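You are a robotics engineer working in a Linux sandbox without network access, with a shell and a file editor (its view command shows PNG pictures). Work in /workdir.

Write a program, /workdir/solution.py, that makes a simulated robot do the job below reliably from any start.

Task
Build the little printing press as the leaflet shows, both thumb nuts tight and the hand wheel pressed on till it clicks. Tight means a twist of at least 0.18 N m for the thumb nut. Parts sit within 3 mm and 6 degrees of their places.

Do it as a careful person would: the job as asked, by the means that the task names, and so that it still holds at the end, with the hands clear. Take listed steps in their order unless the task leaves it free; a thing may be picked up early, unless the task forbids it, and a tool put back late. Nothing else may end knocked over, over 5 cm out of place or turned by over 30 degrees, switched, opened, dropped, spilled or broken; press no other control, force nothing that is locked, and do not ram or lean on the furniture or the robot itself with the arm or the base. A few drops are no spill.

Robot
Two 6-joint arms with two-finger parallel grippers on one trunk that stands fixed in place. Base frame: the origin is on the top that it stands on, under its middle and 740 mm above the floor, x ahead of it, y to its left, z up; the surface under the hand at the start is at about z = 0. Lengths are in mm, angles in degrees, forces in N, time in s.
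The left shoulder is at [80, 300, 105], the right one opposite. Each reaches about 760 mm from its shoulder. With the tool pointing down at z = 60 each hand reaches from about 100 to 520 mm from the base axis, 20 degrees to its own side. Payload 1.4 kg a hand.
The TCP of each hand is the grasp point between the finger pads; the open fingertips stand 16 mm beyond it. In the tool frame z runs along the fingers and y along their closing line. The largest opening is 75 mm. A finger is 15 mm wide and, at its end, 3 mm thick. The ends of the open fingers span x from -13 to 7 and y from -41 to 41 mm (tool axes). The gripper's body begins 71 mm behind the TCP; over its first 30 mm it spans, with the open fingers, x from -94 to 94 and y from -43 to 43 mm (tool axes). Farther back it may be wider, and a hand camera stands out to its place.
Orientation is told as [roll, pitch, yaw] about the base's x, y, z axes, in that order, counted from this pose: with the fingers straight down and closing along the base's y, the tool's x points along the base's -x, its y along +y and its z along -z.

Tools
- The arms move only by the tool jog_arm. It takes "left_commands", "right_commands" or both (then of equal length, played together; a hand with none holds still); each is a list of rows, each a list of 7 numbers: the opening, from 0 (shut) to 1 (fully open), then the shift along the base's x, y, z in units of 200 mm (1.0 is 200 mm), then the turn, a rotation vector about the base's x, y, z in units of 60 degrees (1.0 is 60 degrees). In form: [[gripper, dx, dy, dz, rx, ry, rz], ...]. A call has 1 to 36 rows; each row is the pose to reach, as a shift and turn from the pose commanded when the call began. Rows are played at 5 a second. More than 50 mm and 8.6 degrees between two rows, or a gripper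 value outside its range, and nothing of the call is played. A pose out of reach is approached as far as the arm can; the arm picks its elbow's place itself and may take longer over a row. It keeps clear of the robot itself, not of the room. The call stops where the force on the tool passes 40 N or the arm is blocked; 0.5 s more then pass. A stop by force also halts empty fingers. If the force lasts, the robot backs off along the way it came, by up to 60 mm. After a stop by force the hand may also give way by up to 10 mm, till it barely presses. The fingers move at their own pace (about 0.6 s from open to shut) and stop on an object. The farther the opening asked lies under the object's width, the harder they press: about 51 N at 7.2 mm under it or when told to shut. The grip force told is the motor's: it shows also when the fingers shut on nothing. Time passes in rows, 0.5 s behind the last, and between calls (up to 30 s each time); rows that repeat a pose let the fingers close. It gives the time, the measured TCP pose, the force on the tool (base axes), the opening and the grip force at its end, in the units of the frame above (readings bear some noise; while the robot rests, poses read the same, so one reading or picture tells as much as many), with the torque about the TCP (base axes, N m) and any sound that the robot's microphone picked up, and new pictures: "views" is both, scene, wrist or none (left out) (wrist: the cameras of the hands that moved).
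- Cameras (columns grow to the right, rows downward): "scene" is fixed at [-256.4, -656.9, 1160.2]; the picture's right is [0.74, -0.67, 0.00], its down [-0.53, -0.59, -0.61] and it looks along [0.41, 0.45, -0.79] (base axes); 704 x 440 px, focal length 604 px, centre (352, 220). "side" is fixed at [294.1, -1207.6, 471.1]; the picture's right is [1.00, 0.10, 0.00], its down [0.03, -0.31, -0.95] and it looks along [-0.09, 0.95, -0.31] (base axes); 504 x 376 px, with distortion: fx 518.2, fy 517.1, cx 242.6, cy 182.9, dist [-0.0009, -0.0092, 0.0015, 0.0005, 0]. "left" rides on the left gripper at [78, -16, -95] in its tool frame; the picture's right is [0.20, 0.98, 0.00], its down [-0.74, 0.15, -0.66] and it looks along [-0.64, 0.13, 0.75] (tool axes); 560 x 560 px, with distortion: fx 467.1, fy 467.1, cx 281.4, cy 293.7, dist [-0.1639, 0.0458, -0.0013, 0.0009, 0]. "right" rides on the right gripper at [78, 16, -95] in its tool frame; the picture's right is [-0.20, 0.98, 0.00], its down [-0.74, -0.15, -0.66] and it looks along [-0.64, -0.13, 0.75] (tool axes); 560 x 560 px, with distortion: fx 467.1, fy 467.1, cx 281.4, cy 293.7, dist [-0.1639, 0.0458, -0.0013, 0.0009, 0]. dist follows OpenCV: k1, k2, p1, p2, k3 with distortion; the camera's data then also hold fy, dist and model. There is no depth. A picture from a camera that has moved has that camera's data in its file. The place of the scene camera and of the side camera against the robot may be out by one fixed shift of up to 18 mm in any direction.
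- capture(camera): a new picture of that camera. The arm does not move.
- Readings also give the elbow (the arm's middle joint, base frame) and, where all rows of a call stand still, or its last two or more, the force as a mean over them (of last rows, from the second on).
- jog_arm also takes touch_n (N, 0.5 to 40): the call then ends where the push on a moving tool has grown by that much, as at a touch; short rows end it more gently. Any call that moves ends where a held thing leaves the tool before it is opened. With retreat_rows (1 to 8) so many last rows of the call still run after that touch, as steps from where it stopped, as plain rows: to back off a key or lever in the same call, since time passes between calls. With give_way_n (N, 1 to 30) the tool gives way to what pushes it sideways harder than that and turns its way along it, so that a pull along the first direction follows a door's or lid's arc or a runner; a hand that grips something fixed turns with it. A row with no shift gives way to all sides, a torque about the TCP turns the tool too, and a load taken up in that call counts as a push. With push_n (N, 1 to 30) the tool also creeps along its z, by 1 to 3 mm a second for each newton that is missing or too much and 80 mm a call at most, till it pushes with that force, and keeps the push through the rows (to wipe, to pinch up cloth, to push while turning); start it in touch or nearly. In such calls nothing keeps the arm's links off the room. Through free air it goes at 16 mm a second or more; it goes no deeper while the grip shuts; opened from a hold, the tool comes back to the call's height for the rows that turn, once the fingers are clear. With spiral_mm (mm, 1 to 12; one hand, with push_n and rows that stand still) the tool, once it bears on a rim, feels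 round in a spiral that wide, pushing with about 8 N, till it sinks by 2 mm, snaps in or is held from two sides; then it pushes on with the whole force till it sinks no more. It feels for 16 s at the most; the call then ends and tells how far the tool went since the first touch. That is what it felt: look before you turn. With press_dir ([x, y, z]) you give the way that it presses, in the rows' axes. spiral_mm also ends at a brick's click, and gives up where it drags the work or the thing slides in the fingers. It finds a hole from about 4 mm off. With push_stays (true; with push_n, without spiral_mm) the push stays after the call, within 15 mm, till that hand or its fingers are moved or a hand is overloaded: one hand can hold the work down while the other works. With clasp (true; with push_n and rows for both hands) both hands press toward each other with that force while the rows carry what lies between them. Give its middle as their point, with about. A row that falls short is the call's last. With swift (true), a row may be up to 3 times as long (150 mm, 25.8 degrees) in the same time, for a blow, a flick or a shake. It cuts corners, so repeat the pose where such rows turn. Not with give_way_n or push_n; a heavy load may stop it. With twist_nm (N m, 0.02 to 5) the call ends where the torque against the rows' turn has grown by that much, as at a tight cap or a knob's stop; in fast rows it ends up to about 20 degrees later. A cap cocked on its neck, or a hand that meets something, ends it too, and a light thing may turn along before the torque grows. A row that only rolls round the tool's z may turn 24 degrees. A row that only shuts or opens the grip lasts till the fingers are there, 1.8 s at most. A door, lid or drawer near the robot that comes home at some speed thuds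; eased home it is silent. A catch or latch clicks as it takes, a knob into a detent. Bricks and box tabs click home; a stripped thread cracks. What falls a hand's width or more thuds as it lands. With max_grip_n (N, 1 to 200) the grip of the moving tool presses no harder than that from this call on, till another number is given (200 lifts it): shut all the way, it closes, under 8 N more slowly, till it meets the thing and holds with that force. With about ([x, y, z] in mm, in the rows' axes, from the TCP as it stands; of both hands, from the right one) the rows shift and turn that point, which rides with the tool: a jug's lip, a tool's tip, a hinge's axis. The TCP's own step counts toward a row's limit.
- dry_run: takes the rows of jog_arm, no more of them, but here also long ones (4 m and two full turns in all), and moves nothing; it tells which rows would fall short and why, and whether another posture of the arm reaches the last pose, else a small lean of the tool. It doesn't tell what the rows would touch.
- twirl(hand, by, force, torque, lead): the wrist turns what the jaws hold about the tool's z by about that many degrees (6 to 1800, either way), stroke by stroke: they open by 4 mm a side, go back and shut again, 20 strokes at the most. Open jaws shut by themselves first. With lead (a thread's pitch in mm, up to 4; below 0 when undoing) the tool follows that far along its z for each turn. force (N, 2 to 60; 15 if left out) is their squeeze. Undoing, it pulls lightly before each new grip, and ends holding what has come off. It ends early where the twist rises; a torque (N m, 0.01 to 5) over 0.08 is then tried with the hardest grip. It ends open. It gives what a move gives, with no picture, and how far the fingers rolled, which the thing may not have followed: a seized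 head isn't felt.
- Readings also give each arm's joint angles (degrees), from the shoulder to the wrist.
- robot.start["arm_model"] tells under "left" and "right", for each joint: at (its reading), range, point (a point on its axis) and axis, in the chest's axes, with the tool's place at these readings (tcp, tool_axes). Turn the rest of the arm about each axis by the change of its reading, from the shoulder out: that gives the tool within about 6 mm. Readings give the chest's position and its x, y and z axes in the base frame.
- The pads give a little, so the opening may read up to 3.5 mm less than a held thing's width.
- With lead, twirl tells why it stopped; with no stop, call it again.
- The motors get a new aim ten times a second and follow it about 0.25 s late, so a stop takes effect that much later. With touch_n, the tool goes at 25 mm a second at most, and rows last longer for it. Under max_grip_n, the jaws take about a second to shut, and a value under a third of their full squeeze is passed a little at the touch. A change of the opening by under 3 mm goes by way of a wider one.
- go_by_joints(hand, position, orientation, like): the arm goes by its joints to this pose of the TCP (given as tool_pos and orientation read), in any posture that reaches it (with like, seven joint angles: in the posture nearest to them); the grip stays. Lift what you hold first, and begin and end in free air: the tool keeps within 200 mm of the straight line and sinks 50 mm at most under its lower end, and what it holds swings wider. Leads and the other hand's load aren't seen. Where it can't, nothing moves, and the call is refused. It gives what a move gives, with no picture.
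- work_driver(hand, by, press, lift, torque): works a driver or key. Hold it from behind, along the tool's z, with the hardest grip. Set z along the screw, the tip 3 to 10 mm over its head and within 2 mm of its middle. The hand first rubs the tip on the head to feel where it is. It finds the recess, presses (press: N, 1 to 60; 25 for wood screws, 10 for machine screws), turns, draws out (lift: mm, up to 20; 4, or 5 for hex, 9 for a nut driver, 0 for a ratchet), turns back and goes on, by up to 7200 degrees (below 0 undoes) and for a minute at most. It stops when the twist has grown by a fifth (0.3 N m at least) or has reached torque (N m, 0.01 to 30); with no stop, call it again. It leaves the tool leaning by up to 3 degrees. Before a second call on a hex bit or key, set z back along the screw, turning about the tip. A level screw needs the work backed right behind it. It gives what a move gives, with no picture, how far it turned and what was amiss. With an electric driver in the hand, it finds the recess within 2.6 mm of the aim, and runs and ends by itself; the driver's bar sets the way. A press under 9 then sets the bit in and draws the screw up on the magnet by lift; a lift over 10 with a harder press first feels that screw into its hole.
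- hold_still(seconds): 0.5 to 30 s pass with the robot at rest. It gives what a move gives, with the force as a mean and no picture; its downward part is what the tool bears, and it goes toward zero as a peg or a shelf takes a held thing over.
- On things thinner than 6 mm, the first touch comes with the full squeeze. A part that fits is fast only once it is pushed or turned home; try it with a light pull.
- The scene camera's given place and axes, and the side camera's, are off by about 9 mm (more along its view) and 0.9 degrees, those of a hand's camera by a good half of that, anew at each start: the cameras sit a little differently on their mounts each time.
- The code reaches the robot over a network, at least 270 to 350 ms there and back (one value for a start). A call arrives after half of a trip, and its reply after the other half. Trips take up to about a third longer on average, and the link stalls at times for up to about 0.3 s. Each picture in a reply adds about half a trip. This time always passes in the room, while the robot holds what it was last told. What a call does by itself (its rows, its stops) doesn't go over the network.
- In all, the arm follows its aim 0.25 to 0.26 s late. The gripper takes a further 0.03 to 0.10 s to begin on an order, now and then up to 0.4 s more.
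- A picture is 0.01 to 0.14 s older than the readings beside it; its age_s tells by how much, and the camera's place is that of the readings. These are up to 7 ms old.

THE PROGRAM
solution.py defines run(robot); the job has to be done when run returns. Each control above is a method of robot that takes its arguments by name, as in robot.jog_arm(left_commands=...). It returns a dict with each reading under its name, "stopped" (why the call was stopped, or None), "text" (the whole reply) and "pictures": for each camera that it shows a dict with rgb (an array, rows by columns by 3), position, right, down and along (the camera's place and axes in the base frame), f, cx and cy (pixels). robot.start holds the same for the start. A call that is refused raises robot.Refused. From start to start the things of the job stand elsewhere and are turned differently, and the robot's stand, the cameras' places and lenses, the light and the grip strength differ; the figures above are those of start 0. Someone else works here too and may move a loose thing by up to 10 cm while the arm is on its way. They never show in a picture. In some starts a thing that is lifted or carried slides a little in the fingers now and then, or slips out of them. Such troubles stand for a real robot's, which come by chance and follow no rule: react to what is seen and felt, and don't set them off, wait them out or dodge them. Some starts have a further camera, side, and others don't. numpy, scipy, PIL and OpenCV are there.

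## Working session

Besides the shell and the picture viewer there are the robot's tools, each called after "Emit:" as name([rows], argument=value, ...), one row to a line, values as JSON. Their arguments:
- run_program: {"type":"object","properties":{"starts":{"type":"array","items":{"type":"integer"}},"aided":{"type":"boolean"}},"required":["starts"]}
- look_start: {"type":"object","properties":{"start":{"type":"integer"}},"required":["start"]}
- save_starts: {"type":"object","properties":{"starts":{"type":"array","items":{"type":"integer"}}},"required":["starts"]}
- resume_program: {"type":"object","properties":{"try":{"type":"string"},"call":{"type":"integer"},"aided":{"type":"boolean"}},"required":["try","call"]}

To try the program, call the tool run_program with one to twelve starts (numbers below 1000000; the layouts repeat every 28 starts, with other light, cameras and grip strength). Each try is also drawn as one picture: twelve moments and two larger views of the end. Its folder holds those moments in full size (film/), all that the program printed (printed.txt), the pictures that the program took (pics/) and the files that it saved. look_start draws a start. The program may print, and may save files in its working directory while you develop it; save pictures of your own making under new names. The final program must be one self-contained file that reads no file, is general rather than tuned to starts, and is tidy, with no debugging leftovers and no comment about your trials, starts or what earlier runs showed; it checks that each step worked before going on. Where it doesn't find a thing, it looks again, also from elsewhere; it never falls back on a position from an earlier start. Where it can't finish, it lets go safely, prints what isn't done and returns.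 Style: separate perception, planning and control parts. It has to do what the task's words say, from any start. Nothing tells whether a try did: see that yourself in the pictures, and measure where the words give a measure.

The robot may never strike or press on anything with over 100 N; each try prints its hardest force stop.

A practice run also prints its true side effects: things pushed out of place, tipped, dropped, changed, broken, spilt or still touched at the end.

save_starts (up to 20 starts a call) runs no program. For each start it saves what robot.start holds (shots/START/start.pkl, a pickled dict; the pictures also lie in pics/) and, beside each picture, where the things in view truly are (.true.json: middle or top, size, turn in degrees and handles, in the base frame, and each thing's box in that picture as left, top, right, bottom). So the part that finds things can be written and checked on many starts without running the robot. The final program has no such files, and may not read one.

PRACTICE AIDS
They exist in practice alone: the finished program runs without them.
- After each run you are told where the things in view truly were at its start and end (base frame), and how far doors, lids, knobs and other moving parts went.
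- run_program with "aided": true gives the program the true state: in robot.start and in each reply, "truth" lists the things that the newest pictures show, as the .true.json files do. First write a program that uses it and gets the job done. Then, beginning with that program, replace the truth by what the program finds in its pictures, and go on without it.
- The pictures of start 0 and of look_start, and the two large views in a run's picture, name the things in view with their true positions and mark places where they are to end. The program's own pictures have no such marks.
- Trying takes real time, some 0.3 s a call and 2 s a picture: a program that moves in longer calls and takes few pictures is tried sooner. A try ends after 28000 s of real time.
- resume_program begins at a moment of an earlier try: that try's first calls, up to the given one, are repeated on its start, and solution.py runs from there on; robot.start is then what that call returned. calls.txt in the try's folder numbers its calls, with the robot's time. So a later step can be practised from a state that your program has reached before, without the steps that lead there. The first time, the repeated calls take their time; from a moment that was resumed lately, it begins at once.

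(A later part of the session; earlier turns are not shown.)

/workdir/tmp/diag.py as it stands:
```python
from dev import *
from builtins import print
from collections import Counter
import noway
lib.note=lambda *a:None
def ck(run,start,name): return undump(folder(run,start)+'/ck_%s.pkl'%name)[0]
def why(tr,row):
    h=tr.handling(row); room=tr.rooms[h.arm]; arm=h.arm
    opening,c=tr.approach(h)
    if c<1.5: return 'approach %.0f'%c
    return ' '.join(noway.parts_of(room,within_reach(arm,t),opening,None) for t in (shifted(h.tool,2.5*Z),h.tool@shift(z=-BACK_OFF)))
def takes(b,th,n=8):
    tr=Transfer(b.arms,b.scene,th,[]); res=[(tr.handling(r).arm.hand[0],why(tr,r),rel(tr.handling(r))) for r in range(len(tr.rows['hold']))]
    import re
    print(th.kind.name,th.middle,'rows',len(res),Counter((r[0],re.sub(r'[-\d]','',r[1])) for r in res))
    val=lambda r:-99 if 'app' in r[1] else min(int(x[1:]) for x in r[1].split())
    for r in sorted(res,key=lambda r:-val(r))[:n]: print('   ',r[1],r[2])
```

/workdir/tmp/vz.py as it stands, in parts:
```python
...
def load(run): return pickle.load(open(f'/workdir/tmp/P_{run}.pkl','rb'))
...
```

```bash
cd /workdir; grep -v "^  z" runs/036_start203/dev.txt | grep -n -E "bed|STOCK|BEGIN|DONE|!!" | cut -c1-210 | awk 'NR<28 || NR>52' | head -75
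```

```text
9:[65 44/314s]  p0 spot [  3. 277.  16.] 0 [('bed', np.float64(0.0))]
10:[65 45/322s]  p0 spot [-49. 233.  16.] 0 [('bed', np.float64(0.0))]
11:[65 47/333s]  p0 spot [ 67. 293.  16.] 0 [('bed', np.float64(0.0))]
12:[65 49/344s]  p0 spot [ 23. 185.  16.] 0 [('bed', np.float64(0.02))]
13:[65 49/345s]  p0 spot [  -1. -311.   16.] 0 [('bed', np.float64(0.0))]
14:[65 51/354s]  p0 spot [  -5. -135.   16.] 0 [('bed', np.float64(0.0))]
15:[65 52/360s]  p0 spot [-53.  21.  16.] 0 [('bed', np.float64(0.0))]
16:[65 52/363s]  p0 spot [ 15. 349.  16.] 0 [('bed', np.float64(0.0))]
17:[65 53/371s]  p0 spot [  3. 277.  16.] 1 [('bed', np.float64(0.0))]
18:[65 54/378s]  p0 spot [-49. 233.  16.] 1 [('bed', np.float64(0.0))]
19:[65 56/388s]  p0 spot [ 67. 293.  16.] 1 [('bed', np.float64(0.0))]
20:[65 58/398s]  p0 spot [ 23. 185.  16.] 1 [('bed', np.float64(0.02))]
21:[65 58/398s]  p0 spot [  -1. -311.   16.] 1 [('bed', np.float64(0.0))]
22:[65 59/406s]  p0 spot [  -5. -135.   16.] 1 [('bed', np.float64(0.0))]
23:[65 60/411s]  p0 spot [-53.  21.  16.] 1 [('bed', np.float64(0.0))]
24:[65 60/413s]  p0 spot [ 15. 349.  16.] 1 [('bed', np.float64(0.19))]
25:[65 64/433s]  p0 spot [  3. 277.  16.] 2 [('bed', np.float64(0.0))]
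26:[65 68/459s]  p0 spot [-49. 233.  16.] 2 [('bed', np.float64(0.45))]
27:[65 74/490s]  p0 spot [ 67. 293.  16.] 2 [('bed', np.float64(0.0))]
28:[65 80/518s]  p0 spot [ 23. 185.  16.] 2 [('bed', np.float64(0.25))]
29:[65 80/519s]  p0 spot [  -1. -311.   16.] 2 [('bed', np.float64(0.0))]
30:[65 85/544s]  p0 spot [  -5. -135.   16.] 2 [('bed', np.float64(0.0))]
31:[65 88/556s]  p0 spot [-53.  21.  16.] 2 [('bed', np.float64(0.0))]
32:[65 89/559s]  p0 spot [ 15. 349.  16.] 2 [('bed', np.float64(0.0))]
45:[116 138/798s]  p51 spot [  3. 301.  16.] 0 [('bed', np.float64(0.0))]
46:[116 140/800s]  p51 spot [ 11. 145.  16.] 0 [('bed', np.float64(0.0))]
47:[116 141/801s]  p51 spot [ 79. 293.  16.] 0 [('bed', np.float64(0.0))]
108:[212 227/1199s] DONE brass1 [-0.1 -0.4  0.4] rss 436
110:[212 227/1199s] BEGIN steel0
129:[260 239/1304s] DONE steel0 [-0.2 -1.   0. ] rss 436
131:[260 245/1316s] BEGIN bed0
132:[265 251/1335s]  p83 examine bed 2 0.46 638 [10.5 -0.4 -7.1 -0.5 15.6  0.3]
133:[267 259/1350s]  p84 examine bed 3 0.26 843 [ -2.7 -21.3   7.7   2.6   6.1  -0.3]
135:[267 265/1357s]   !! the left arm has no clear way
137:[267 270/1367s]   !! the left arm has no clear way
139:[267 277/1386s]   !! the left arm has no clear way
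140:[269 285/1413s]  p85 examine bed 4 0.27 972 [ -2.6 -29.5   6.5  -1.    8.7  -0.3]
141:[284 293/1456s]  p91 spot [  7. 185.  16.] 0 [('bed', np.float64(0.0))]
142:[284 294/1458s]  p91 spot [ 79. 301.  16.] 0 [('bed', np.float64(0.0))]
143:[284 296/1460s]  p91 spot [ -5. 301.  16.] 0 [('bed', np.float64(0.0))]
144:[284 297/1462s]  p91 spot [ -5. 141.  16.] 0 [('bed', np.float64(0.0))]
145:[284 299/1465s]  p91 spot [-61. 153.  16.] 0 [('bed', np.float64(0.31))]
146:[284 301/1468s]  p91 spot [ 19. 229.  16.] 0 [('bed', np.float64(0.0))]
147:[284 302/1473s]  p91 spot [ 39. 277.  16.] 0 [('bed', np.float64(0.0))]
148:[284 305/1478s]  p91 spot [  7. 185.  16.] 1 [('bed', np.float64(0.0))]
149:[284 307/1483s]  p91 spot [ 79. 301.  16.] 1 [('bed', np.float64(0.0))]
150:[284 309/1486s]  p91 spot [ -5. 301.  16.] 1 [('bed', np.float64(0.0))]
151:[284 311/1491s]  p91 spot [ -5. 141.  16.] 1 [('bed', np.float64(0.0))]
152:[284 313/1495s]  p91 spot [-61. 153.  16.] 1 [('bed', np.float64(0.31))]
153:[284 315/1498s]  p91 spot [ 19. 229.  16.] 1 [('bed', np.float64(0.0))]
154:[284 317/1502s]  p91 spot [ 39. 277.  16.] 1 [('bed', np.float64(0.0))]
155:[284 323/1516s]  p91 spot [  7. 185.  16.] 2 [('bed', np.float64(0.0))]
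156:[284 330/1523s]  p91 spot [ 79. 301.  16.] 2 [('bed', np.float64(0.0))]
157:[284 336/1531s]  p91 spot [ -5. 301.  16.] 2 [('bed', np.float64(0.0))]
158:[284 342/1538s]  p91 spot [ -5. 141.  16.] 2 [('bed', np.float64(0.0))]
159:[284 348/1545s]  p91 spot [-61. 153.  16.] 2 [('bed', np.float64(0.41))]
160:[284 355/1552s]  p91 spot [ 19. 229.  16.] 2 [('bed', np.float64(0.0))]
161:[284 361/1559s]  p91 spot [ 39. 277.  16.] 2 [('bed', np.float64(0.0))]
162:[305 369/1623s]  p99 spot [ 11. 177.  16.] 0 [('bed', np.float64(0.0))]
163:[305 370/1625s]  p99 spot [ 83. 293.  16.] 0 [('bed', np.float64(0.0))]
164:[305 372/1627s]  p99 spot [ -1. 133.  16.] 0 [('bed', np.float64(0.0))]
165:[305 373/1628s]  p99 spot [ 15. 225.  16.] 0 [('bed', np.float64(0.0))]
166:[305 374/1629s]  p99 spot [ 11. 285.  16.] 0 [('bed', np.float64(0.0))]
167:[305 375/1630s]  p99 spot [ 43. 317.  16.] 0 [('bed', np.float64(0.0))]
168:[305 377/1632s]  p99 spot [ 11. 177.  16.] 1 [('bed', np.float64(0.11))]
169:[305 379/1634s]  p99 spot [ 83. 293.  16.] 1 [('bed', np.float64(0.0))]
170:[305 380/1636s]  p99 spot [ -1. 133.  16.] 1 [('bed', np.float64(0.11))]
171:[305 383/1638s]  p99 spot [ 15. 225.  16.] 1 [('bed', np.float64(0.0))]
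172:[305 385/1640s]  p99 spot [ 11. 285.  16.] 1 [('bed', np.float64(0.0))]
173:[305 386/1642s]  p99 spot [ 43. 317.  16.] 1 [('bed', np.float64(0.0))]
174:[305 393/1651s]  p99 spot [ 11. 177.  16.] 2 [('bed', np.float64(0.0))]
175:[305 399/1657s]  p99 spot [ 83. 293.  16.] 2 [('bed', np.float64(0.0))]
176:[305 403/1662s]  p99 spot [ -1. 133.  16.] 2 [('bed', np.float64(0.11))]
177:[305 410/1669s]  p99 spot [ 15. 225.  16.] 2 [('bed', np.float64(0.0))]
178:[305 413/1673s]  p99 spot [ 11. 285.  16.] 2 [('bed', np.float64(0.0))]
```

```bash
cd /workdir; cat src/p55_finding.py
```

```text
# =============================================================================
# PERCEPTION: finding the board, the leaflet and the parts
# =============================================================================

BOARD_SIZE = np.array([540.0, 920.0])
LEAFLET_WIDTH = 420.0
LEAFLET = Shape([prism(1, [(-3, 0), (210, 0), (140, 270), (125, 270)], (-215, 215))], step=5000)
NAME_PLATE = np.array([(x, -66.0, z) for x in range(-24, 25, 4) for z in (4, 8)])
ORIENTATIONS = 8
FOUND, WELL_SEEN, SURELY_FOUND = 0.4, 0.42, 0.6     # scores of fits
ENOUGH_OF_FRAME, MUCH_OF_FRAME = 60, 150            # outline points
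# How far (mm, degrees) a held part, or the frame, may be from where it is thought to be.
IN_HAND, SLID_IN_HAND = (1.5, 0.4, 1.0, 0.7, 3.0, 0.7), (6.0, 0.6, 5.0, 1.5, 12.0, 1.5)
RESTING = (3, 3, 0.2, 0.3, 0.3, 3)
FRAME_STILL, FRAME_PUSHED = (1, 1, 0.5, 0.15, 0.15, 0.5), (5, 5, 0.5, 0.15, 0.15, 3)


def agreed(pictures, image_of, points, share):
    """What the pictures show at some points: the value that this share of the free views stays under, or NaN."""
    layers = np.full((len(pictures),) + points.shape[:-1], np.nan, np.float32)
    for layer, picture in zip(layers, pictures):
        pixels, offsets = picture.project(points), picture.pose[:3, 3] - points
        free = picture.sees(pixels) & (unit(offsets)[..., 2] > 0.4) & (np.linalg.norm(offsets, axis=-1) < 750)
        free[free] = ~picture.hides(points[free], 3.0)
        if free.any():
            layer[free] = sample(image_of(picture), pixels[free])
    rank = share * np.maximum(np.isfinite(layers).sum(0) - 1, 0)
    return np.take_along_axis(np.sort(layers, axis=0), rank.astype(int)[None], 0)[0]


def find_board_and_leaflet(pictures):
    """The board's lowest and highest corner and the leaflet's foot, from the steps in the ground's brightness."""
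    step = 2.5
    points = ground_points((0, -620), (860, 900), step)
    light = agreed(pictures, lambda p: p.log.mean(2), points, 0.5)
    rises = [np.nan_to_num(np.clip(ndimage.gaussian_filter1d(light, 0.8, axis, order=1), -0.08, 0.08)) for axis in (0, 1)]
    edges = np.zeros(light.shape)
    for axis, (length, half) in enumerate(zip(BOARD_SIZE[::-1], BOARD_SIZE / 2)):
        along = ndimage.uniform_filter1d(rises[axis], int(length / step), 1 - axis, mode="constant")
        edges += sum(s * ndimage.shift(along, -s * half / step * np.eye(2)[axis], order=1) for s in BOTH)
    i, j = np.unravel_index(np.argmax(edges), edges.shape)
    centre = points[i, j, :2]
    foot = ndimage.uniform_filter1d(rises[0], int(LEAFLET_WIDTH / step), 1)
    foot[(np.abs(points[..., :2] - centre) > BOARD_SIZE / 2 - 40).any(-1)] = 0
    near = np.argmax(foot.max(1))
    return np.array([centre - BOARD_SIZE / 2, centre + BOARD_SIZE / 2]), points[near, np.argmax(foot[near])]


def find_side_wall(pictures, base, board):
    """How far to the left of an arm's base frame the table is free: up to the dark seam at the wall's foot."""
    step, edge = 4.0, apply(inverse(base), [[x, board[1, 1], 0] for x in board[:, 0]])[:, 1].max()
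    points = apply(base, ground_points((150, edge + 20), (600, edge + 300), step)) * (1, 1, 0)
    rises = np.ma.masked_invalid(np.diff(agreed(pictures, lambda p: p.log.mean(2), points, 0.5)))
    seam = ndimage.gaussian_filter1d(np.ma.median(rises, 0).filled(0), 1.5, order=1)
    return edge + 20 + step * np.argmax(seam) * (seam.max() > 0.02)


def find_strips(pictures, board):
    """Points of the bare wooden strips on the board; specks of paint are too short to count."""
    step = 2.5
    points = ground_points(board[0] + 10, board[1] - 10, step)
    warm = agreed(pictures, lambda p: (p.log - p.grey) @ (1, 0, -1), points, 0.5) > 0.3
    _, labels, stats, _ = cv2.connectedComponentsWithStats(np.uint8(warm))
    return points[warm & (stats[labels, 2:4].max(-1) * step > 18), :2]


def board_grey(pictures, board):
    points = ground_points(*board, 20).reshape(-1, 3)
    return np.median(np.vstack([sample(p.log, p.project(points[shown(p, points) > 0.3])) for p in pictures]), 0)


def paint_shares(picture, paint, pixels=...):
    """How much each pixel looks like a paint, from 0 to 1."""
    red, green, blue = np.moveaxis(np.log(picture.smooth[pixels] + 10) - picture.grey.astype(np.float32), -1, 0)
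    red, blue, light = red - green, blue - green, (red + green + blue) / 3
    hues = dict(teal=ramp(-red, 0.1, 0.22), red=ramp(red, 0.4, 0.55), yellow=ramp(-blue, 0.42, 0.6))
    if paint in hues:
        return hues[paint]
    dark = ramp(-light, 0.22, 0.42)
    return (1 - np.max(list(hues.values()), 0)) * (dark if paint == "black" else 1 - dark)


def paint_match(kind, t, pictures):
    """The share of a placed part's main paint that the pictures bear out."""
    shares = [paint_shares(p, kind.colour, (p.silhouette(kind.shape, t, kind.colour) > 0) & ~p.blocked) for p in pictures]
    return float(sum(s.sum() for s in shares) / (sum(len(s) for s in shares) + 1))


def gradients(picture):
    """The three entries of each pixel's structure tensor; a change of colour counts more than one of brightness."""
    layers = cv2.split(cv2.transform(picture.smooth, np.array([[1 / 3] * 3, [1.2, -1.2, 0], [0.7, 0.7, -1.4]])))
    level = 8 * (cv2.blur(layers[0], (9, 9)) + 20)
    u, v = (np.array([cv2.Sobel(layer, -1, *order) / level for layer in layers]) for order in ((1, 0), (0, 1)))
    return (u * u).sum(0), (u * v).sum(0), (v * v).sum(0)


def clutter(picture):
    """How much each pixel's surroundings hold unexplained edges of more than one direction, from 0 to 1."""
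    uu, uv, vv = gradients(picture)
    v, u = np.mgrid[2:picture.height:5, 2:picture.width:5]
    known = picture.hides(picture.on_level(np.c_[u.ravel(), v.ravel()], BOARD_TOP), 3.0).reshape(u.shape)
    free = cv2.resize(np.float32(~known), uu.shape[::-1]) * ~picture.blocked
    limit = free * ramp(np.sqrt(uu + vv), 0.016, 0.045) / (uu + vv + 1e-9)
    uu, uv, vv = (cv2.GaussianBlur(g * limit, (0, 0), 10) for g in (uu, uv, vv))
    return ramp((uu + vv) / 2 - np.hypot((uu - vv) / 2, uv), 0, 0.12)


@lru_cache(maxsize=16)
def oriented_edges(picture, reach):
    """For each pixel and direction: how clear an edge of that direction lies within so many pixels."""
    uu, uv, vv = gradients(picture)
    strength = np.maximum(np.sqrt(uu + vv) - 0.008, 0)
    worth = strength / (strength + 0.015) / (np.hypot(uu - vv, 2 * uv) + 1e-9)
    disc = cv2.getStructuringElement(cv2.MORPH_ELLIPSE, (2 * reach - 1,) * 2)
    layers = []
    for twice in np.arange(ORIENTATIONS) * 2 * np.pi / ORIENTATIONS:
        agreeing = np.maximum((uu - vv) * float(np.cos(twice)) + 2 * uv * float(np.sin(twice)), 0) * worth
        layers.append(cv2.GaussianBlur(cv2.dilate(agreeing, disc), (0, 0), 0.6 * reach))
    layers = np.dstack(layers)
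    return (120 * (layers - 0.6 * layers.mean(2, keepdims=True))).astype(np.int8)


def best_views(pictures, points, count):
    """The pictures that show some points best, from different sides."""
    worth = np.array([shown(p, points).mean() for p in pictures])
    sides, chosen = unit([p.pose[:3, 3] - points.mean(0) for p in pictures]), []
    while len(chosen) < count and worth.max() > 0.03:
        k = int(np.argmax(worth))
        chosen.append(pictures[k])
        worth *= 1 - 0.6 * np.exp((sides @ sides[k] - 1) / 0.06)
        worth[k] = 0
    return chosen


def resting_poses(kind, scene, centre, effort):
    """The poses at a point in which a part can lie: with effort 0 the usual way up, with 2 leaning on anything."""
    tilts = [np.eye(4)]
    if effort == 2:
        tilts = [turn(apply(turn(Z, a), X), 22 if kind.small else 7) for a in range(0, 360, 72)]
    elif kind.small and abs(scene.inside_board(centre)) < kind.radius:
        inward = [scene.inside_board(centre + axis) - scene.inside_board(centre - axis) for axis in (X, Y, Z)]
        tilts += [turn(np.cross(inward, Z) + 1e-6, a) for a in (20, 40)]
    poses, seen = [], np.zeros((1, 4, 4))
    for up, yaw in itertools.product(kind.ups if effort else kind.ups[:1], range(0, 360, 15 if kind.small else 6)):
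        level = turn(Z, yaw) @ kind.standing(up)
        if np.abs(seen - level).max((1, 2)).min() > 0.05:
            seen = np.vstack([seen, level @ kind.symmetries])
            poses += [tilt @ level for tilt in tilts]
    return [pose(centre - [*apply(t, kind.middle)[:2], apply(t, kind.shape.corners)[:, 2].min()]) @ t for t in poses]


def outline_scores(shape, t, shifts, picture, tolerance):
    """How well a picture bears out a shape's contour after each of some shifts, and the weight of that."""
    line = outline(shape, t, picture, creases=False)
    if len(line.points) < 8:
        return 0.0, 0.0
    picks = slice(0, None, len(line.points) // 60 + 1)
    reach = max(1, round(tolerance * picture.focal[0] / np.linalg.norm(picture.pose[:3, 3] - line.points.mean(0))))
    directions = np.round(np.arctan2(*line.normal[picks].T[::-1]) / np.pi * ORIENTATIONS).astype(int) % ORIENTATIONS
    pixels = picture.project(line.points[picks] + shifts[:, None])
    u, v = np.moveaxis(np.clip(pixels.round().astype(int), 0, [picture.width - 1, picture.height - 1]), -1, 0)
    return oriented_edges(picture, reach)[v, u, directions].mean(1) / 120, np.sqrt(len(line.points))


def refit(kind, t, pictures):
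    """The fit of a part from a rough pose."""
    return fit_shape(kind.shape, t, pictures, belief((7, 7, 5, 8, 8, 10)), (6, 4, 3, 2) if kind.small else (16, 10, 6, 3, 2))


def likely_poses(shape, poses, shifts, pictures, tolerance, count):
    """Those of some poses, each with the best of some shifts, whose contours the pictures bear out best."""
    guesses = []
    for t in poses:
        scores = [outline_scores(shape, t, shifts, p, tolerance) for p in pictures]
        total = sum(score * weight for score, weight in scores) / (sum(weight for _, weight in scores) + 2)
        if np.ndim(total):
            guesses.append((total.max(), pose(shifts[np.argmax(total)]) @ t))
    return [t for _, t in sorted(guesses, key=lambda guess: -guess[0])[:count]]


def gleam(roller, picture):
    """From -1 to 1: whether a picture shows a gleaming shaft where a pose of the black roller has its long end."""
    axis = apply(roller, np.outer(np.arange(61, 75), X))
    across = unit(np.cross(roller[:3, 0], picture.pose[:3, 3] - axis[0]))
    pixels = picture.project(axis[:, None] + np.arange(-4.5, 4.6, 0.5)[:, None] * across)
    free = picture.sees(pixels).all(1) & ~picture.hides(axis, 2.0, (BLACK.shape, roller))
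    if free.sum() < 3:
        return 0.0
    return 2 * ramp(np.ptp(np.median(sample(picture.log, pixels[free]).mean(-1), 0)), 0.3, 0.6) - 1


def right_way_round(kind, fit, pictures, head_start=0.0):
    """The best of a fit and those in the other poses in which the part looks much the same; in doubt if it is close."""
    def merit(f):
        return f.score + head_start * (f is fit) + 0.1 * np.mean([kind is BLACK and gleam(f.pose, p) for p in pictures])

    rivals = [refit(kind, fit.pose @ t, pictures) for t in kind.lookalikes]
    rivals = [f for f in rivals if f.score > FOUND and max(gap(kind.nearest(f.pose, fit.pose), fit.pose)) > 8]
    best, *others = sorted([fit] + rivals, key=merit, reverse=True)
    return replace(best, in_doubt=any(merit(best) - merit(f) < 0.07 for f in others))


def spot(kind, scene, centre, pictures, effort, without=()):
    """The pose of a part near a point that the pictures bear out best."""
    step, radius = (2.0, 12) if kind.small else (4.0, 28)
    centre = np.r_[centre[:2], scene.ground(centre)]
    views = best_views(pictures, centre + np.c_[circle(0.6 * kind.radius, sides=6), np.full(6, 12)], 5)
    across = np.arange(-radius, radius + 0.1, step)
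    shifts = np.array(list(itertools.product(across, across, [0] if kind.small else [0, 8])))
    others, best = Obstacles(scene.obstacles(without) + scene.feet, scene), Fit(pose(centre))
    for t in likely_poses(kind.shape, resting_poses(kind, scene, centre, effort), shifts, views[:3], 0.7 * step, 3 + 3 * effort):
        fit = refit(kind, t, views)
        if fit.score > best.score and others.from_points(apply(fit.pose, kind.shape.skin), 1) > -4:
            best = fit
    if best.score > FOUND:
        best = right_way_round(kind, best, views)
    best.score *= ramp(paint_match(kind, best.pose, views), 0.2, 0.5)
    return best


def settle_pose(thing, scene, pictures):
    """The best fit of a lying thing to close pictures, whichever way it may be turned."""
    kind = thing.kind
    fit = fit_around(kind.shape, thing.pose, pictures, belief((6, 6, 2.5, 5, 5, 10)))
    if kind is not FRAME:
        fit.score *= ramp(paint_match(kind, fit.pose, pictures), 0.2, 0.5)
    for effort, enough in ((1, 1.0 if kind.small or kind.lookalikes else SURELY_FOUND), (2, SURELY_FOUND)):
        if fit.score < enough:
            rival = spot(kind, scene, thing.middle, pictures, effort, [thing])
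            fit = rival if rival.score > fit.score + 0.01 else fit
    return right_way_round(kind, fit, pictures) if fit.score > WELL_SEEN else fit


def held_pose(kind, expected, picture):
    """The best fit of a part in the fingers. The picture tells a large part's distance poorly, so several are tried."""
    tool = picture.tool
    fit = fit_unless_moved(kind.shape, expected, [picture], belief(IN_HAND, tool), belief(SLID_IN_HAND, tool))
    if kind.small:
        return fit
    along, prior = unit(tool[:3, 3] - picture.pose[:3, 3]), belief(2 * np.array(IN_HAND), tool)
    starts = [pose(distance * along) @ tool @ turn(Y, angle) @ inverse(tool) @ fit.pose
              for distance, angle in itertools.product((-5, -2.5, 0, 2.5), (-3, 0, 3))]
    best = max((fit_shape(kind.shape, t, [picture], prior, (5, 3, 2), expected) for t in starts), key=lambda f: f.score)
    return best if best.score > max(fit.score + 0.03, SURELY_FOUND) else fit


def standing_pose(frame, scene, pictures):
    """The best fit of the frame, which may have been pushed along the board. The less shows, the less it is moved."""
    support = sum(len(outline(FRAME.shape, frame.pose, p).points) for p in pictures)
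    if support < ENOUGH_OF_FRAME:
        return Fit(frame.pose)
    if support < MUCH_OF_FRAME:
        return fit_shape(FRAME.shape, frame.pose, pictures, belief(FRAME_STILL))
    return fit_unless_moved(FRAME.shape, frame.pose, pictures, belief(FRAME_STILL), belief(FRAME_PUSHED), 0.5)


def frame_as_seen(scene, picture):
    """The fit of the frame to one picture, whose camera may point a little otherwise than is thought."""
    frame = scene.frame.pose
    fit = standing_pose(scene.frame, scene, [picture])
    if fit.score < 0.62 and fit.support > MUCH_OF_FRAME:
        swings = carried(picture.pose, frame)
        prior = np.linalg.inv(np.linalg.inv(belief(FRAME_STILL)) + swings @ swings.T)
        turned = fit_around(FRAME.shape, frame, [picture], prior)
        fit = turned if turned.score > fit.score + 0.08 else fit
    return fit


def strayed_poses(kind, seat, frame, pictures):
    """Rough poses of a part that lies somewhere in the press, lengthwise of its seat or above it."""
    reach = np.array([10, 10 if kind.small else 50])
    offsets = itertools.product(*(np.arange(-r, r + 1, 2.5) for r in reach), np.arange(0, kind.entry + 3, 5))
    poses = [frame @ turn(Z, yaw) @ seat for yaw in ((0,) if kind.small else (0, 6, -6))]
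    return likely_poses(kind.shape, poses, np.array(list(offsets)) @ frame[:3, :3].T, pictures, 2.0, 3)


def seated_pose(thing, scene, pictures):
    """The best fit of a thing in its seat or on the way there. The pictures are placed by the frame first."""
    fit = standing_pose(scene.frame, scene, pictures)
    if fit.score > FOUND and fit.support > MUCH_OF_FRAME:
        scene.place(scene.frame, fit.pose)
    kind, frame = thing.kind, scene.frame.pose
    for picture in pictures:
        picture.pose = frame @ inverse(frame_as_seen(scene, picture).pose) @ picture.pose

    def fit_at(expected, spread, enough=0.0):
        fit = fit_around(kind.shape, expected, pictures, belief(spread), enough)
        return replace(fit, score=fit.score * ramp(paint_match(kind, fit.pose, pictures), 0.15, 0.4))

    seat = frame @ thing.seat
    resting, loose = fit_at(seat, RESTING, 0.6), []
    for height in np.arange(0, kind.entry + 3, 5):
        if height < kind.leeway[2] or max(fit.score for fit in loose + [resting]) < SURELY_FOUND:
            loose.append(fit_at(frame @ pose(height * kind.way_out) @ thing.seat, [3] * 6, 0.6 * (height == 0)))
    if max(fit.score for fit in loose + [resting]) < WELL_SEEN + 0.1:
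        loose += [fit_at(t, [4] * 6) for t in strayed_poses(kind, thing.seat, frame, pictures)]
    best = max(loose, key=lambda fit: fit.score)
    if kind.slides and best.pose[2, 3] < seat[2, 3] + 1:
        best = fit_at(displaced(seat, difference(seat, best.pose) * (1, 1, 0, 0, 0, 1)), RESTING)
    best = best if best.score > resting.score + 0.04 else resting
    best = right_way_round(kind, best, pictures, 0.04) if best.score > FOUND else best
    return replace(best, score=best.score + 0.12 * ramp(paint_match(kind, best.pose, pictures), 0.7, 0.9))


def name_plate_evidence(frame, pictures):
    """Above 0 if the pictures show the name plate where this pose of the frame has it, below 0 if not."""
    evidence = 0.0
    for picture, (sign, t) in itertools.product(pictures, ((1, frame), (-1, frame @ turn(Z, 180)))):
        points, toward_eye = apply(t, NAME_PLATE), picture.pose[:3, 3] - apply(t, NAME_PLATE[0])
        pixels = picture.project(points)
        free = picture.sees(pixels) & ~picture.hides(points, 2.0, (FRAME.shape, frame))
        if free.sum() > 8 and -toward_eye @ t[:3, 1] / (toward_eye @ toward_eye) * picture.focal[0] > 0.45:
            yellow, teal = (sample(paint_shares(picture, paint), pixels[free]).mean() for paint in ("yellow", "teal"))
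            evidence += sign * (yellow - teal)
    return evidence


def likely_places(kind, pictures, area, count):
    """The places in an area where the pictures show most of a part's paint, or of edges if it is pale."""
    step, pale = 4.0, kind.colour in ("steel", "white")
    points = ground_points(area[0] - kind.marks, area[1] + kind.marks, step, BOARD_TOP + 10)
    cue = agreed(pictures, lambda p: clutter(p) if pale else paint_shares(p, kind.colour), points, 0.35)
    cue = cv2.GaussianBlur(np.nan_to_num(cue), (0, 0), 0.45 * (kind.radius - kind.marks) / step)
    if kind.marks:
        ends = [ndimage.shift(cue, end, order=0) for end in circle(kind.marks / step, sides=72)]
        cue = np.minimum(ends[:36], ends[36:]).max(0)
    places = []
    while len(places) < count and cue.max() > 0.04:
        places.append(points[np.unravel_index(np.argmax(cue), cue.shape)])
        cue[np.linalg.norm(points - places[-1], axis=-1) < (22 if kind.small else 45)] = 0
    return places


def choose(candidates, wanted, least):
    """The best of some scored things that are wanted and lie apart."""
    chosen, wanted = [], list(wanted)
    for score, thing in sorted(candidates, key=lambda candidate: -candidate[0]):
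        apart = all(np.linalg.norm(thing.middle - other.middle) > 18 for other in chosen)
        if score > least and thing.kind in wanted and apart:
            wanted.remove(thing.kind)
            chosen.append(thing)
    return chosen


def find_parts(wanted, scene, pictures, area):
    """Adds to the scene those of the wanted parts that the pictures show in an area, and returns them."""
    found = []
    for kinds in SEARCH_ORDER:
        missing, candidates = [kind for kind in wanted if kind in kinds], []
        scene.cast_on(pictures)
        places = likely_places(kinds[0], pictures, area, 6 + 2 * len(missing)) if missing else []
        for effort, place in itertools.product(range(3), places):
            sure = choose(candidates, missing, SURELY_FOUND)
            if len(sure) < len(missing) and all(np.linalg.norm(t.middle - place) > t.kind.radius for t in sure):
                fits = [(kind, spot(kind, scene, place, pictures, effort)) for kind in kinds]
                off_board = scene.inside_board(place) < -20
                candidates += [(fit.score - 0.1 * (off_board and not kind.small), Thing(kind, fit.pose)) for kind, fit in fits]
                note("spot", place, effort, [(kind.name, round(fit.score, 2)) for kind, fit in fits])
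        things = choose(candidates, missing, FOUND)
        scene.things += things
        found += things
    return found
```

```bash
cd /workdir; grep -v "^  z" runs/036_start203/dev.txt | grep -v "spot.*'bed', np.float64(0\.[0-2]" | grep -E "bed|STOCK|BEGIN|DONE|!!" | cut -c1-330 | head -44;  python3 - <<'E'
import pickle
log=pickle.load(open('/workdir/runs/036_start203/log.pkl','rb'))
last=None
for n,name,k,r in log:
    for t in r.get('truth') or []:
        if 'bed' in t['name'] and t['centre']!=last and n<420: last=t['centre']; print(n,t['centre'],t['yaw'],t.get('tilt'))
E
```

```text
[65 68/459s]  p0 spot [-49. 233.  16.] 2 [('bed', np.float64(0.45))]
[116 144/807s]  p51 spot [-65. 261.  16.] 0 [('bed', np.float64(0.55))]
[116 156/831s]  p51 spot [-65. 261.  16.] 1 [('bed', np.float64(0.55))]
[116 189/916s]  p51 spot [-65. 261.  16.] 2 [('bed', np.float64(0.55))]
[129 210/1018s] STOCK frame[0.5 0.3 0.  0.1] bridg[ 0.9  0.4 -0.8  0.1] felt [0.5 0.3 0.9 1.9] hand [ 0.4 -0.1 -0.6  0.1] thumb[ 0.8  0.2 -0.5  3.1] brass[ 0.5  0.5 -0.4  0.8] brass[ 0.4  0.3 -0.1  0.6] thumb[ 1.1  0.2 -1.1  3.6] black[ 0.3  0.3 -0.5  0.1] steel[ 0.2  0.1 -0.3  0.5] white[ 0.6  0.2 -0.6  0.4] white[ 0.2  0.6 -0.
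[129 210/1018s] BEGIN brass0
[170 218/1106s] DONE brass0 [-0.1 -0.6  0.4] rss 435
[170 219/1107s] BEGIN brass1
[212 227/1199s] DONE brass1 [-0.1 -0.4  0.4] rss 436
[212 227/1199s] BEGIN steel0
[260 239/1304s] DONE steel0 [-0.2 -1.   0. ] rss 436
[260 245/1316s] BEGIN bed0
[265 251/1335s]  p83 examine bed 2 0.46 638 [10.5 -0.4 -7.1 -0.5 15.6  0.3]
[267 259/1350s]  p84 examine bed 3 0.26 843 [ -2.7 -21.3   7.7   2.6   6.1  -0.3]
[267 265/1357s]   !! the left arm has no clear way
[267 270/1367s]   !! the left arm has no clear way
[267 277/1386s]   !! the left arm has no clear way
[269 285/1413s]  p85 examine bed 4 0.27 972 [ -2.6 -29.5   6.5  -1.    8.7  -0.3]
[284 299/1465s]  p91 spot [-61. 153.  16.] 0 [('bed', np.float64(0.31))]
[284 313/1495s]  p91 spot [-61. 153.  16.] 1 [('bed', np.float64(0.31))]
[284 348/1545s]  p91 spot [-61. 153.  16.] 2 [('bed', np.float64(0.41))]
[320 430/1730s]  p105 spot [-61.  35.  16.] 0 [('bed', np.float64(0.4))]
[320 432/1732s]  p105 spot [-57.  83.  16.] 0 [('bed', np.float64(0.35))]
[320 441/1741s]  p105 spot [-61.  35.  16.] 1 [('bed', np.float64(0.4))]
[320 444/1744s]  p105 spot [-57.  83.  16.] 1 [('bed', np.float64(0.35))]
[320 479/1780s]  p105 spot [-61.  35.  16.] 2 [('bed', np.float64(0.46))]
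[320 485/1786s]  p105 spot [-61. 139.  16.] 2 [('bed', np.float64(0.42))]
[320 492/1793s]  p105 spot [-57.  83.  16.] 2 [('bed', np.float64(0.46))]
[402 525/1969s]  p142 spot [411. 521.  16.] 0 [('bed', np.float64(0.66))]
[408 526/1983s]  p144 examine bed 2 0.76 568 [ 0.2 -0.1 -0.7  2.5 -0.7  0.3]
[462 536/2071s]  p151 examine bed 2 0.71 502 [ 0.6  0.8 -0.  -0.1  0.2  0.3]
[462 536/2071s] DONE bed0 [1.2 0.8 0. ] rss 450
[462 536/2071s] CK bed0 call 462
[462 536/2071s] BEGIN felt0
[502 546/2140s] DONE felt0 [0. 0. 0.] rss 450
[502 546/2140s] BEGIN black0
[559 556/2229s]   !! the black roller is not in its place
[606 565/2305s] DONE black0 [ 0.2 -0.1  0. ] rss 450
[606 565/2305s] BEGIN white0
[644 571/2379s] DONE white0 [-0.1 -0.4 -0.5] rss 454
[644 572/2379s] BEGIN white1
[683 580/2447s] DONE white1 [ 0.1  0.4 -0.5] rss 455
[687 584/2459s]  p198 examine bed 2 0.69 422 [ 0.1  0.   0.2  0.2  0.2 -0.1]
[691 588/2471s]  p200 review bed [0.9 0.6 0.2] 0.46 felt pad [-0.1 -0.8  0.4] 0.45
1 [398.0, 519.0, 22.0] 66.0 3
163 [397.0, 519.0, 22.0] 66.0 3
419 [398.0, 519.0, 22.0] 66.0 3
```

View /workdir/runs/036_start203/film.png

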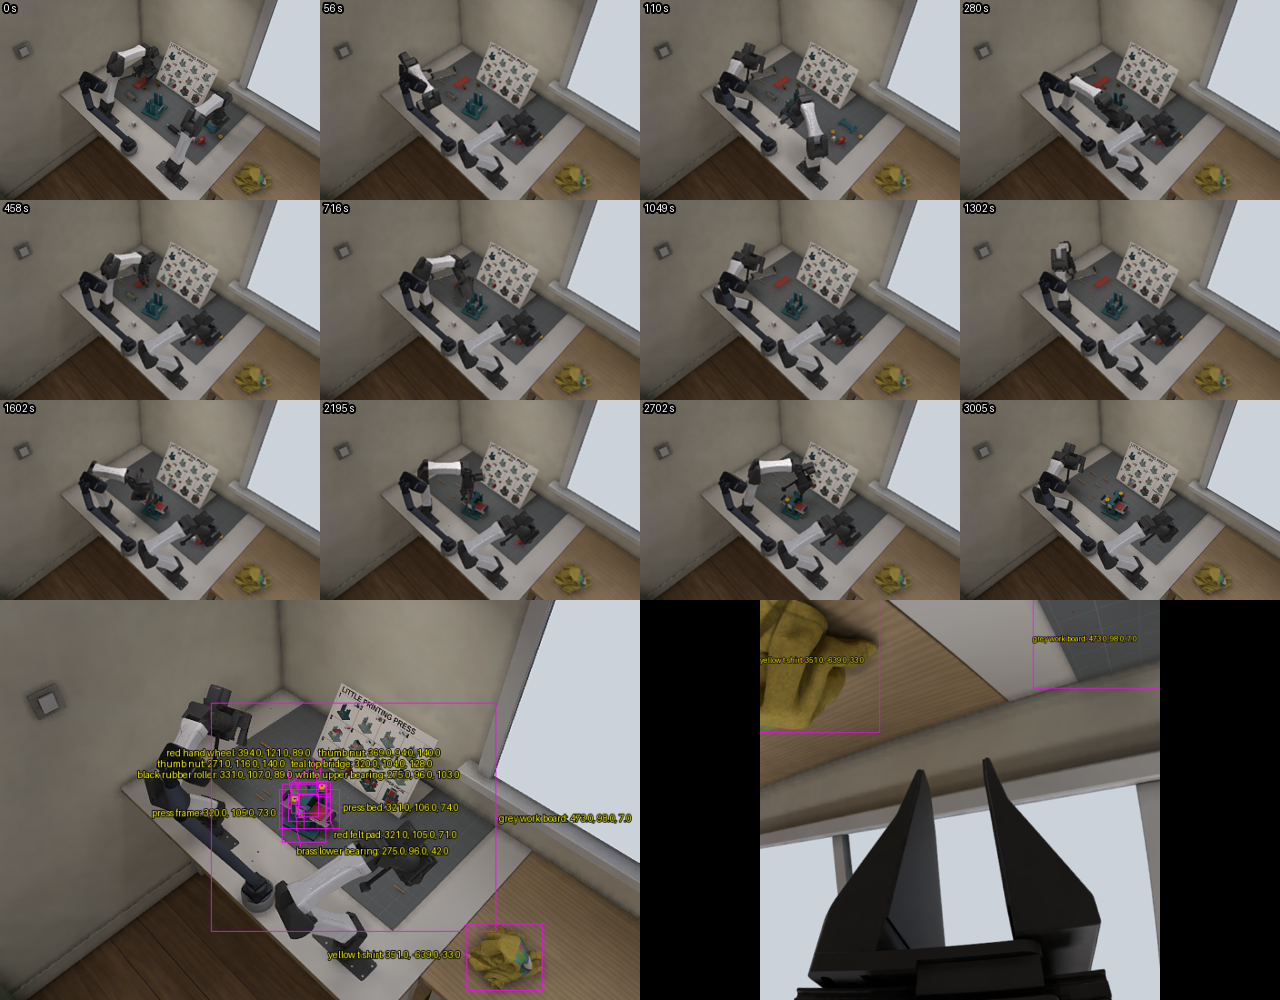

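```bash
cd /workdir; cat tmp/f2.py; echo ------; cat tmp/f4.py; echo -----; cat tmp/full.py; echo ----; sed -n 1,75p tmp/dev.py; grep -B14 -A3 "hand wheel does not click" runs/036_start197/dev.txt | cut -c1-200
```

```text
"""truth of frame, bed, pad, black roller over time (changes only)"""
import sys,re; sys.path.insert(0,'/workdir/tmp')
from diag import *
from builtins import print
run,st=int(sys.argv[1]),int(sys.argv[2])
log=pickle.load(open(folder(run,st)+'/log.pkl','rb'))
marks=[(int(m[1]),m[2]) for l in open(folder(run,st)+'/dev.txt') if (m:=re.match(r'\[(\d+) .*BEGIN (\w+)',l))]
last={}; F=None
for n,name,k,rep in log:
    if 'truth' not in rep: continue
    step=[m for c,m in marks if c<n][-1:] 
    T=truth_things(rep['truth']); raws=[t for t in rep['truth'] if t['name'] in NAMES]
    f=[t for t in T if t.kind is FRAME]
    if f: F=f[0].pose
    if F is None or not f: continue
    out=''
    for t,raw in zip(T,raws):
        if t.kind is FRAME: v=np.r_[F[:2,3],heading(F)]
        elif t.kind in (BED,PAD,BLACK):
            v=np.r_[apply(inverse(F),raw['centre'])-apply(t.kind.seats[0],t.kind.middle),wrap(heading(inverse(F)@t.pose),180)]
            if np.abs(v[:3]).max()>25: continue
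        else: continue
        if t.kind not in last or np.abs(v-last[t.kind]).max()>1.6: out+=' %s%s'%(t.kind.name[:5],v.round(1)); last[t.kind]=v
    if out: print(n,*step,out)
------
import sys,re,glob; sys.path.insert(0,'/workdir/tmp')
from diag import *
from builtins import print
for f in sorted(glob.glob('/workdir/runs/03[12]_*')+glob.glob('/workdir/runs/029_*')):
    txt=open(f+'/dev.txt').read()
    if 'DONE hand0' not in txt: continue
    log=pickle.load(open(f+'/log.pkl','rb'))
    call=lambda s:int(re.search(r'\[(\d+) [^\n]*'+s,txt)[1])
    def tr(a,b,kind):
        vs=[]
        for n,name,k,rep in log:
            if a<=n<=b and 'truth' in rep:
                T=truth_things(rep['truth']); raws=[t for t in rep['truth'] if t['name'] in NAMES]
                F=[t for t in T if t.kind is FRAME]
                if F: vs+=[apply(inverse(F[0].pose),raw['centre'])-apply(t.kind.seats[0],t.kind.middle) for t,raw in zip(T,raws) if t.kind is kind]
        return np.mean(vs,0)[:2] if vs else np.full(2,np.nan)
    a,h0,h1=call('BEGIN bridge0'),call('BEGIN hand0'),call('DONE hand0')
    rv=re.findall(r'review felt pad \[([^\]]*)\]',txt); rv=[np.array(r.split(),float) for r in rv]
    tail=txt.split('DONE hand0')[1]
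    fm=lambda v:'%5.1f %4.1f'%(v[0],v[1])
    print(f.split('/')[-1][1:].replace('start',''),'\tseen1',fm(rv[0]) if rv else '','| pad',fm(tr(a,a+10,PAD)),'>',fm(tr(h0-8,h0,PAD)),'>',fm(tr(h1-3,h1+6,PAD)),'seen2',fm(rv[-1]) if len(rv)>1 else '',rv[-1][2] if len(rv)>1 else '','| blk %.1f %.1f'%(tr(h0-8,h0,BLACK)[0],tr(h1-3,h1+6,BLACK)[0]),'| bed',fm(tr(h1-3,h1+6,BED)),'nudges',tail.count('nudge'))
-----
"""Instrumented full run."""
from dev import *
import dev,resource,noway
def frame_table(tr):
    T=truth_things(tr); f=[t for t in T if t.kind is FRAME]
    if not f: return 'no frame in truth'
    out=[]
    for t,raw in zip(T,[t for t in tr if t['name'] in NAMES]):
        if t.kind is FRAME: continue
        l=inverse(f[0].pose)@t.pose
        if t.kind is BLACK: l=l@shift(10)@shift(-10)
        mid=apply(inverse(f[0].pose),raw['centre'])
        s=min(t.kind.seats,key=lambda s:np.linalg.norm(mid-apply(s,t.kind.middle))); d=mid-apply(s,t.kind.middle)
        yaw=0 if t.kind is NUT else wrap(heading(l),180)
        out.append('%s%s/%.0f/%s'%(t.kind.name[:5],d.round(1).tolist(),yaw,raw.get('tilt')) if np.linalg.norm(d)<40 else t.kind.name[:5]+':loose')
    return ' '.join(out).replace(', ',',')
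def instrument():
    noway.hook(say)
    ts=Builder.take_stock
    def take_stock(b):
        if b.scene.things: return
        ts(b); R=dev.R; b.done=[]
        if R.truth:
            b.W=truth_to_world(b.arms[0].calibration,R.start); tr=pickle.load(open('/workdir/tmp/T.pkl','rb'))[int(os.getcwd().split('start')[-1])%28]
            say('STOCK',' '.join('%s%s'%(t.kind.name[:5],err(b,t,tr) if t.lying else 'MISSING') for t in b.scene.things))
        checkpoint(b,'stock')
    Builder.take_stock=take_stock
    bi=Builder.build_in
    def build_in(b,th):
        if th in b.done: return
        name=th.kind.name.split()[0]+str(sum(t.kind is th.kind for t in b.done)); say('BEGIN',name)
        bi(b,th); b.done.append(th)
        say('DONE',name,dev.R.truth and seat_err(b,th),'rss',resource.getrusage(0).ru_maxrss//1024); checkpoint(b,name)
    Builder.build_in=build_in
    lk=Workplace.look
    def look(b,arm):
        if len(keep)>8: flush()
        p=lk(b,arm); p_last[0]=p.num; return p
    Workplace.look=look
    lib.note=lambda *a: say(' p%d'%p_last[0],*[round(x,2) if isinstance(x,float) else x.round(1) if isinstance(x,np.ndarray) else x for x in a])
p_last=[0]
def full(robot,resume=None):
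    R=begin(robot); instrument()
    try:
        b=restore(*resume) if resume else Builder(R)
        b.build()
    except Exception: say('CRASH',traceback.format_exc())
    try:
        R.capture(camera='scene'); say('END',R.truth and frame_table(R.truth))
    except Exception: say('CRASH',traceback.format_exc())
    finish()
----
"""Development harness: recording proxy, checkpoints, truth seeding."""
import sys,pickle,time,copyreg,os,traceback; sys.path.insert(0,'/workdir/tmp')
import lib
from tru import *
KINDS={k.name:k for k in STOCK}
def get_kind(n): return KINDS[n]
copyreg.pickle(Kind,lambda k:(get_kind,(k.name,)))
SHAPES={k.name:k.shape for k in STOCK}; SHAPES.update(mast=MAST,palm=PALM,back=CAMERA_BRACKET,motor=HAND_MOTOR,foot=ARM_FOOT)
for d,n in ((FINGERS,'f'),(FINGERTIPS,'t'),(FINGER_ROOTS,'r'),(ARM_LINKS,'l')):
    for k,v in d.items(): SHAPES[n+str(k)]=v
SID={id(v):k for k,v in SHAPES.items()}
class Pk(pickle.Pickler):
    def persistent_id(s,o):
        if isinstance(o,Rec): return 'robot'
        if isinstance(o,Shape): return SID.get(id(o))
class Un(pickle.Unpickler):
    robot=None
    def persistent_load(s,k): return s.robot if k=='robot' else SHAPES[k]
def _ss(s,d):
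    s.__dict__.update(d); s.middle=(s.low+s.high)/2; s.radius=float(np.linalg.norm(s.corners-s.middle,axis=1).max())
Shape.__setstate__=_ss
def dump(o,fn):
    with open(fn,'wb') as f: Pk(f).dump(o)
def _bs(s,d):
    s.__dict__.update(d); s.__dict__.setdefault("failures",[])
Builder.__setstate__=_bs
def undump(fn,robot=None):
    with open(fn,'rb') as f: u=Un(f); u.robot=robot; return u.load()
class Rec:
    def __init__(s,r): s.r=r; s.start=r.start; s.Refused=r.Refused; s.n=0; s.log=[]; s.truth=r.start.get('truth'); s.last=None
    def __getattr__(s,name):
        f=getattr(s.r,name)
        def call(**k):
            s.n+=1
            if time.time()-T0>LIMIT[0] and not (name=='capture' and k.get('camera')=='scene'): raise TimeoutError('dev limit')
            rep=f(**k); s.last=rep
            if 'truth' in rep: s.truth=rep['truth']
            s.log.append((s.n,name,k,{a:b for a,b in rep.items() if a!='pictures'}))
            return rep
        return call
T0=time.time(); LIMIT=[9000]
def say(*a):
    with open('dev.txt','a') as f: print('[%d %.0f/%.0fs]'%(R.n if R else 0,time.process_time(),time.time()-T0),*a,file=f)
R=None; PICS=[]
def hook_pictures():
    place=Arm.place
    def place2(s,p):
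        place(s,p)
        if not hasattr(p,'num'): p.num=len(PICS); p.hand=s.hand; p.call=R.n; p.truth=R.truth; PICS.append(None); keep.append(p)
    Arm.place=place2
keep=[]
def flush():
    os.makedirs('P',exist_ok=True)
    while keep:
        p=keep.pop(0); d=dict(p.__dict__); d['rgb']=cv2.imencode('.png',p.rgb)[1]; d['blocked']=cv2.imencode('.png',p.blocked.astype(np.uint8))[1]
        dump(d,'P/%03d.pkl'%p.num)
def folder(run,start=None):
    import glob
    return glob.glob('/workdir/runs/%03d_start%s'%(run,'*' if start is None else start))[0]
def getpic(run,n,start=None):
    d=undump(folder(run,start)+'/P/%03d.pkl'%n); p=Picture.__new__(Picture); p.__dict__.update(d)
    p.rgb=cv2.imdecode(d['rgb'],1); p.blocked=cv2.imdecode(d['blocked'],0)>0; return p
def begin(robot):
    global R
    R=Rec(robot); hook_pictures(); return R
def finish():
    flush(); pickle.dump(R.log,open('log.pkl','wb'))
def checkpoint(b,name):
    flush(); dump((b,R.n,len(PICS)),'ck_%s.pkl'%name); say('CK',name,'call',R.n)
def restore(run,name):
    b,R.n,n=undump(folder(run,int(os.getcwd().split('start')[-1]))+'/ck_%s.pkl'%name,R); PICS.extend([None]*n); return b
def truth_to_world(cal,st):
    B=board_pose(st['truth'])@shift(15.3,0,0)
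    t=read_pose(st,cal.hand); d=cal.tool(backward(cal.hand,t))[:3,3]-apply(inverse(B),t[:3,3])
    return shift(*np.round(d[:2]/50)*50)@inverse(B)
[785 274/2636s]  p149 tap [-0.  -1.6 -1. ] 5.7 -1.3 [ 0.  -1.1 -0.9]
[787 274/2644s]  p149 tap [-0.  -1.5 -0.7] 5.7 -1.3 [ 0.  -0.8 -0.8]
[793 274/2657s]  p149 tap [-0.  -1.5 -0.4] 5.7 -1.5 [ 0.  -0.6 -0.5]
[797 275/2670s]  p149 tap [ 0.   0.5 -0.7] 5.6 -1.6 [0.  1.5 1.2]
[803 276/2680s]  p150 in hand 0.5 73 [11.6 -1.2 -2.4  0.  -0.   0.8] 52.6
[803 276/2680s]  p150 frame 0.0 0 [0. 0. 0. 0. 0. 0.]
[807 276/2690s]  p150 tap [ 0.   0.5 -1.2] 5.6 -11.8 [0.  1.1 1.6]
[809 276/2697s]  p150 press 2.0 0.11 [0.  1.5 1.8] []
[810 276/2700s]  p150 press 4.0 -0.43 [0.  2.1 2. ] []
[811 276/2703s]  p150 press 6.0 -1.21 [0.  2.2 1.8] []
[812 276/2706s]  p150 press 8.0 -2.14 [0.  2.7 1.5] []
[813 276/2708s]  p150 press 10.0 -3.2 [0.  3.2 1.5] []
[814 276/2711s]  p150 press 12.0 -4.15 [0.  3.7 1.5] []
[815 276/2714s]  p150 press 14.0 -4.93 [0.  3.7 1.4] []
[816 276/2720s]   !! the hand wheel does not click
[818 276/2725s]  p150 pull 2.62
[819 276/2727s] PRINT Setback with the hand wheel: the hand wheel does not click.
[827 278/2760s]  p152 examine frame 2 0.82 270 [ 0.2 -0.2 -0.1  0.   0.   0.3]
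[827 278/2760s]  p152 plan ['r tcp[101. 127.  97.] lean9 w54 q[ 85.  39.  55.  81. -12. -92.] g[25.  1.  8.]']
[832 281/2784s]  p153 in hand 0.43 235 [-8.9  0.5 -0.2 -0.4 -5.  -0.1] 51.1
```

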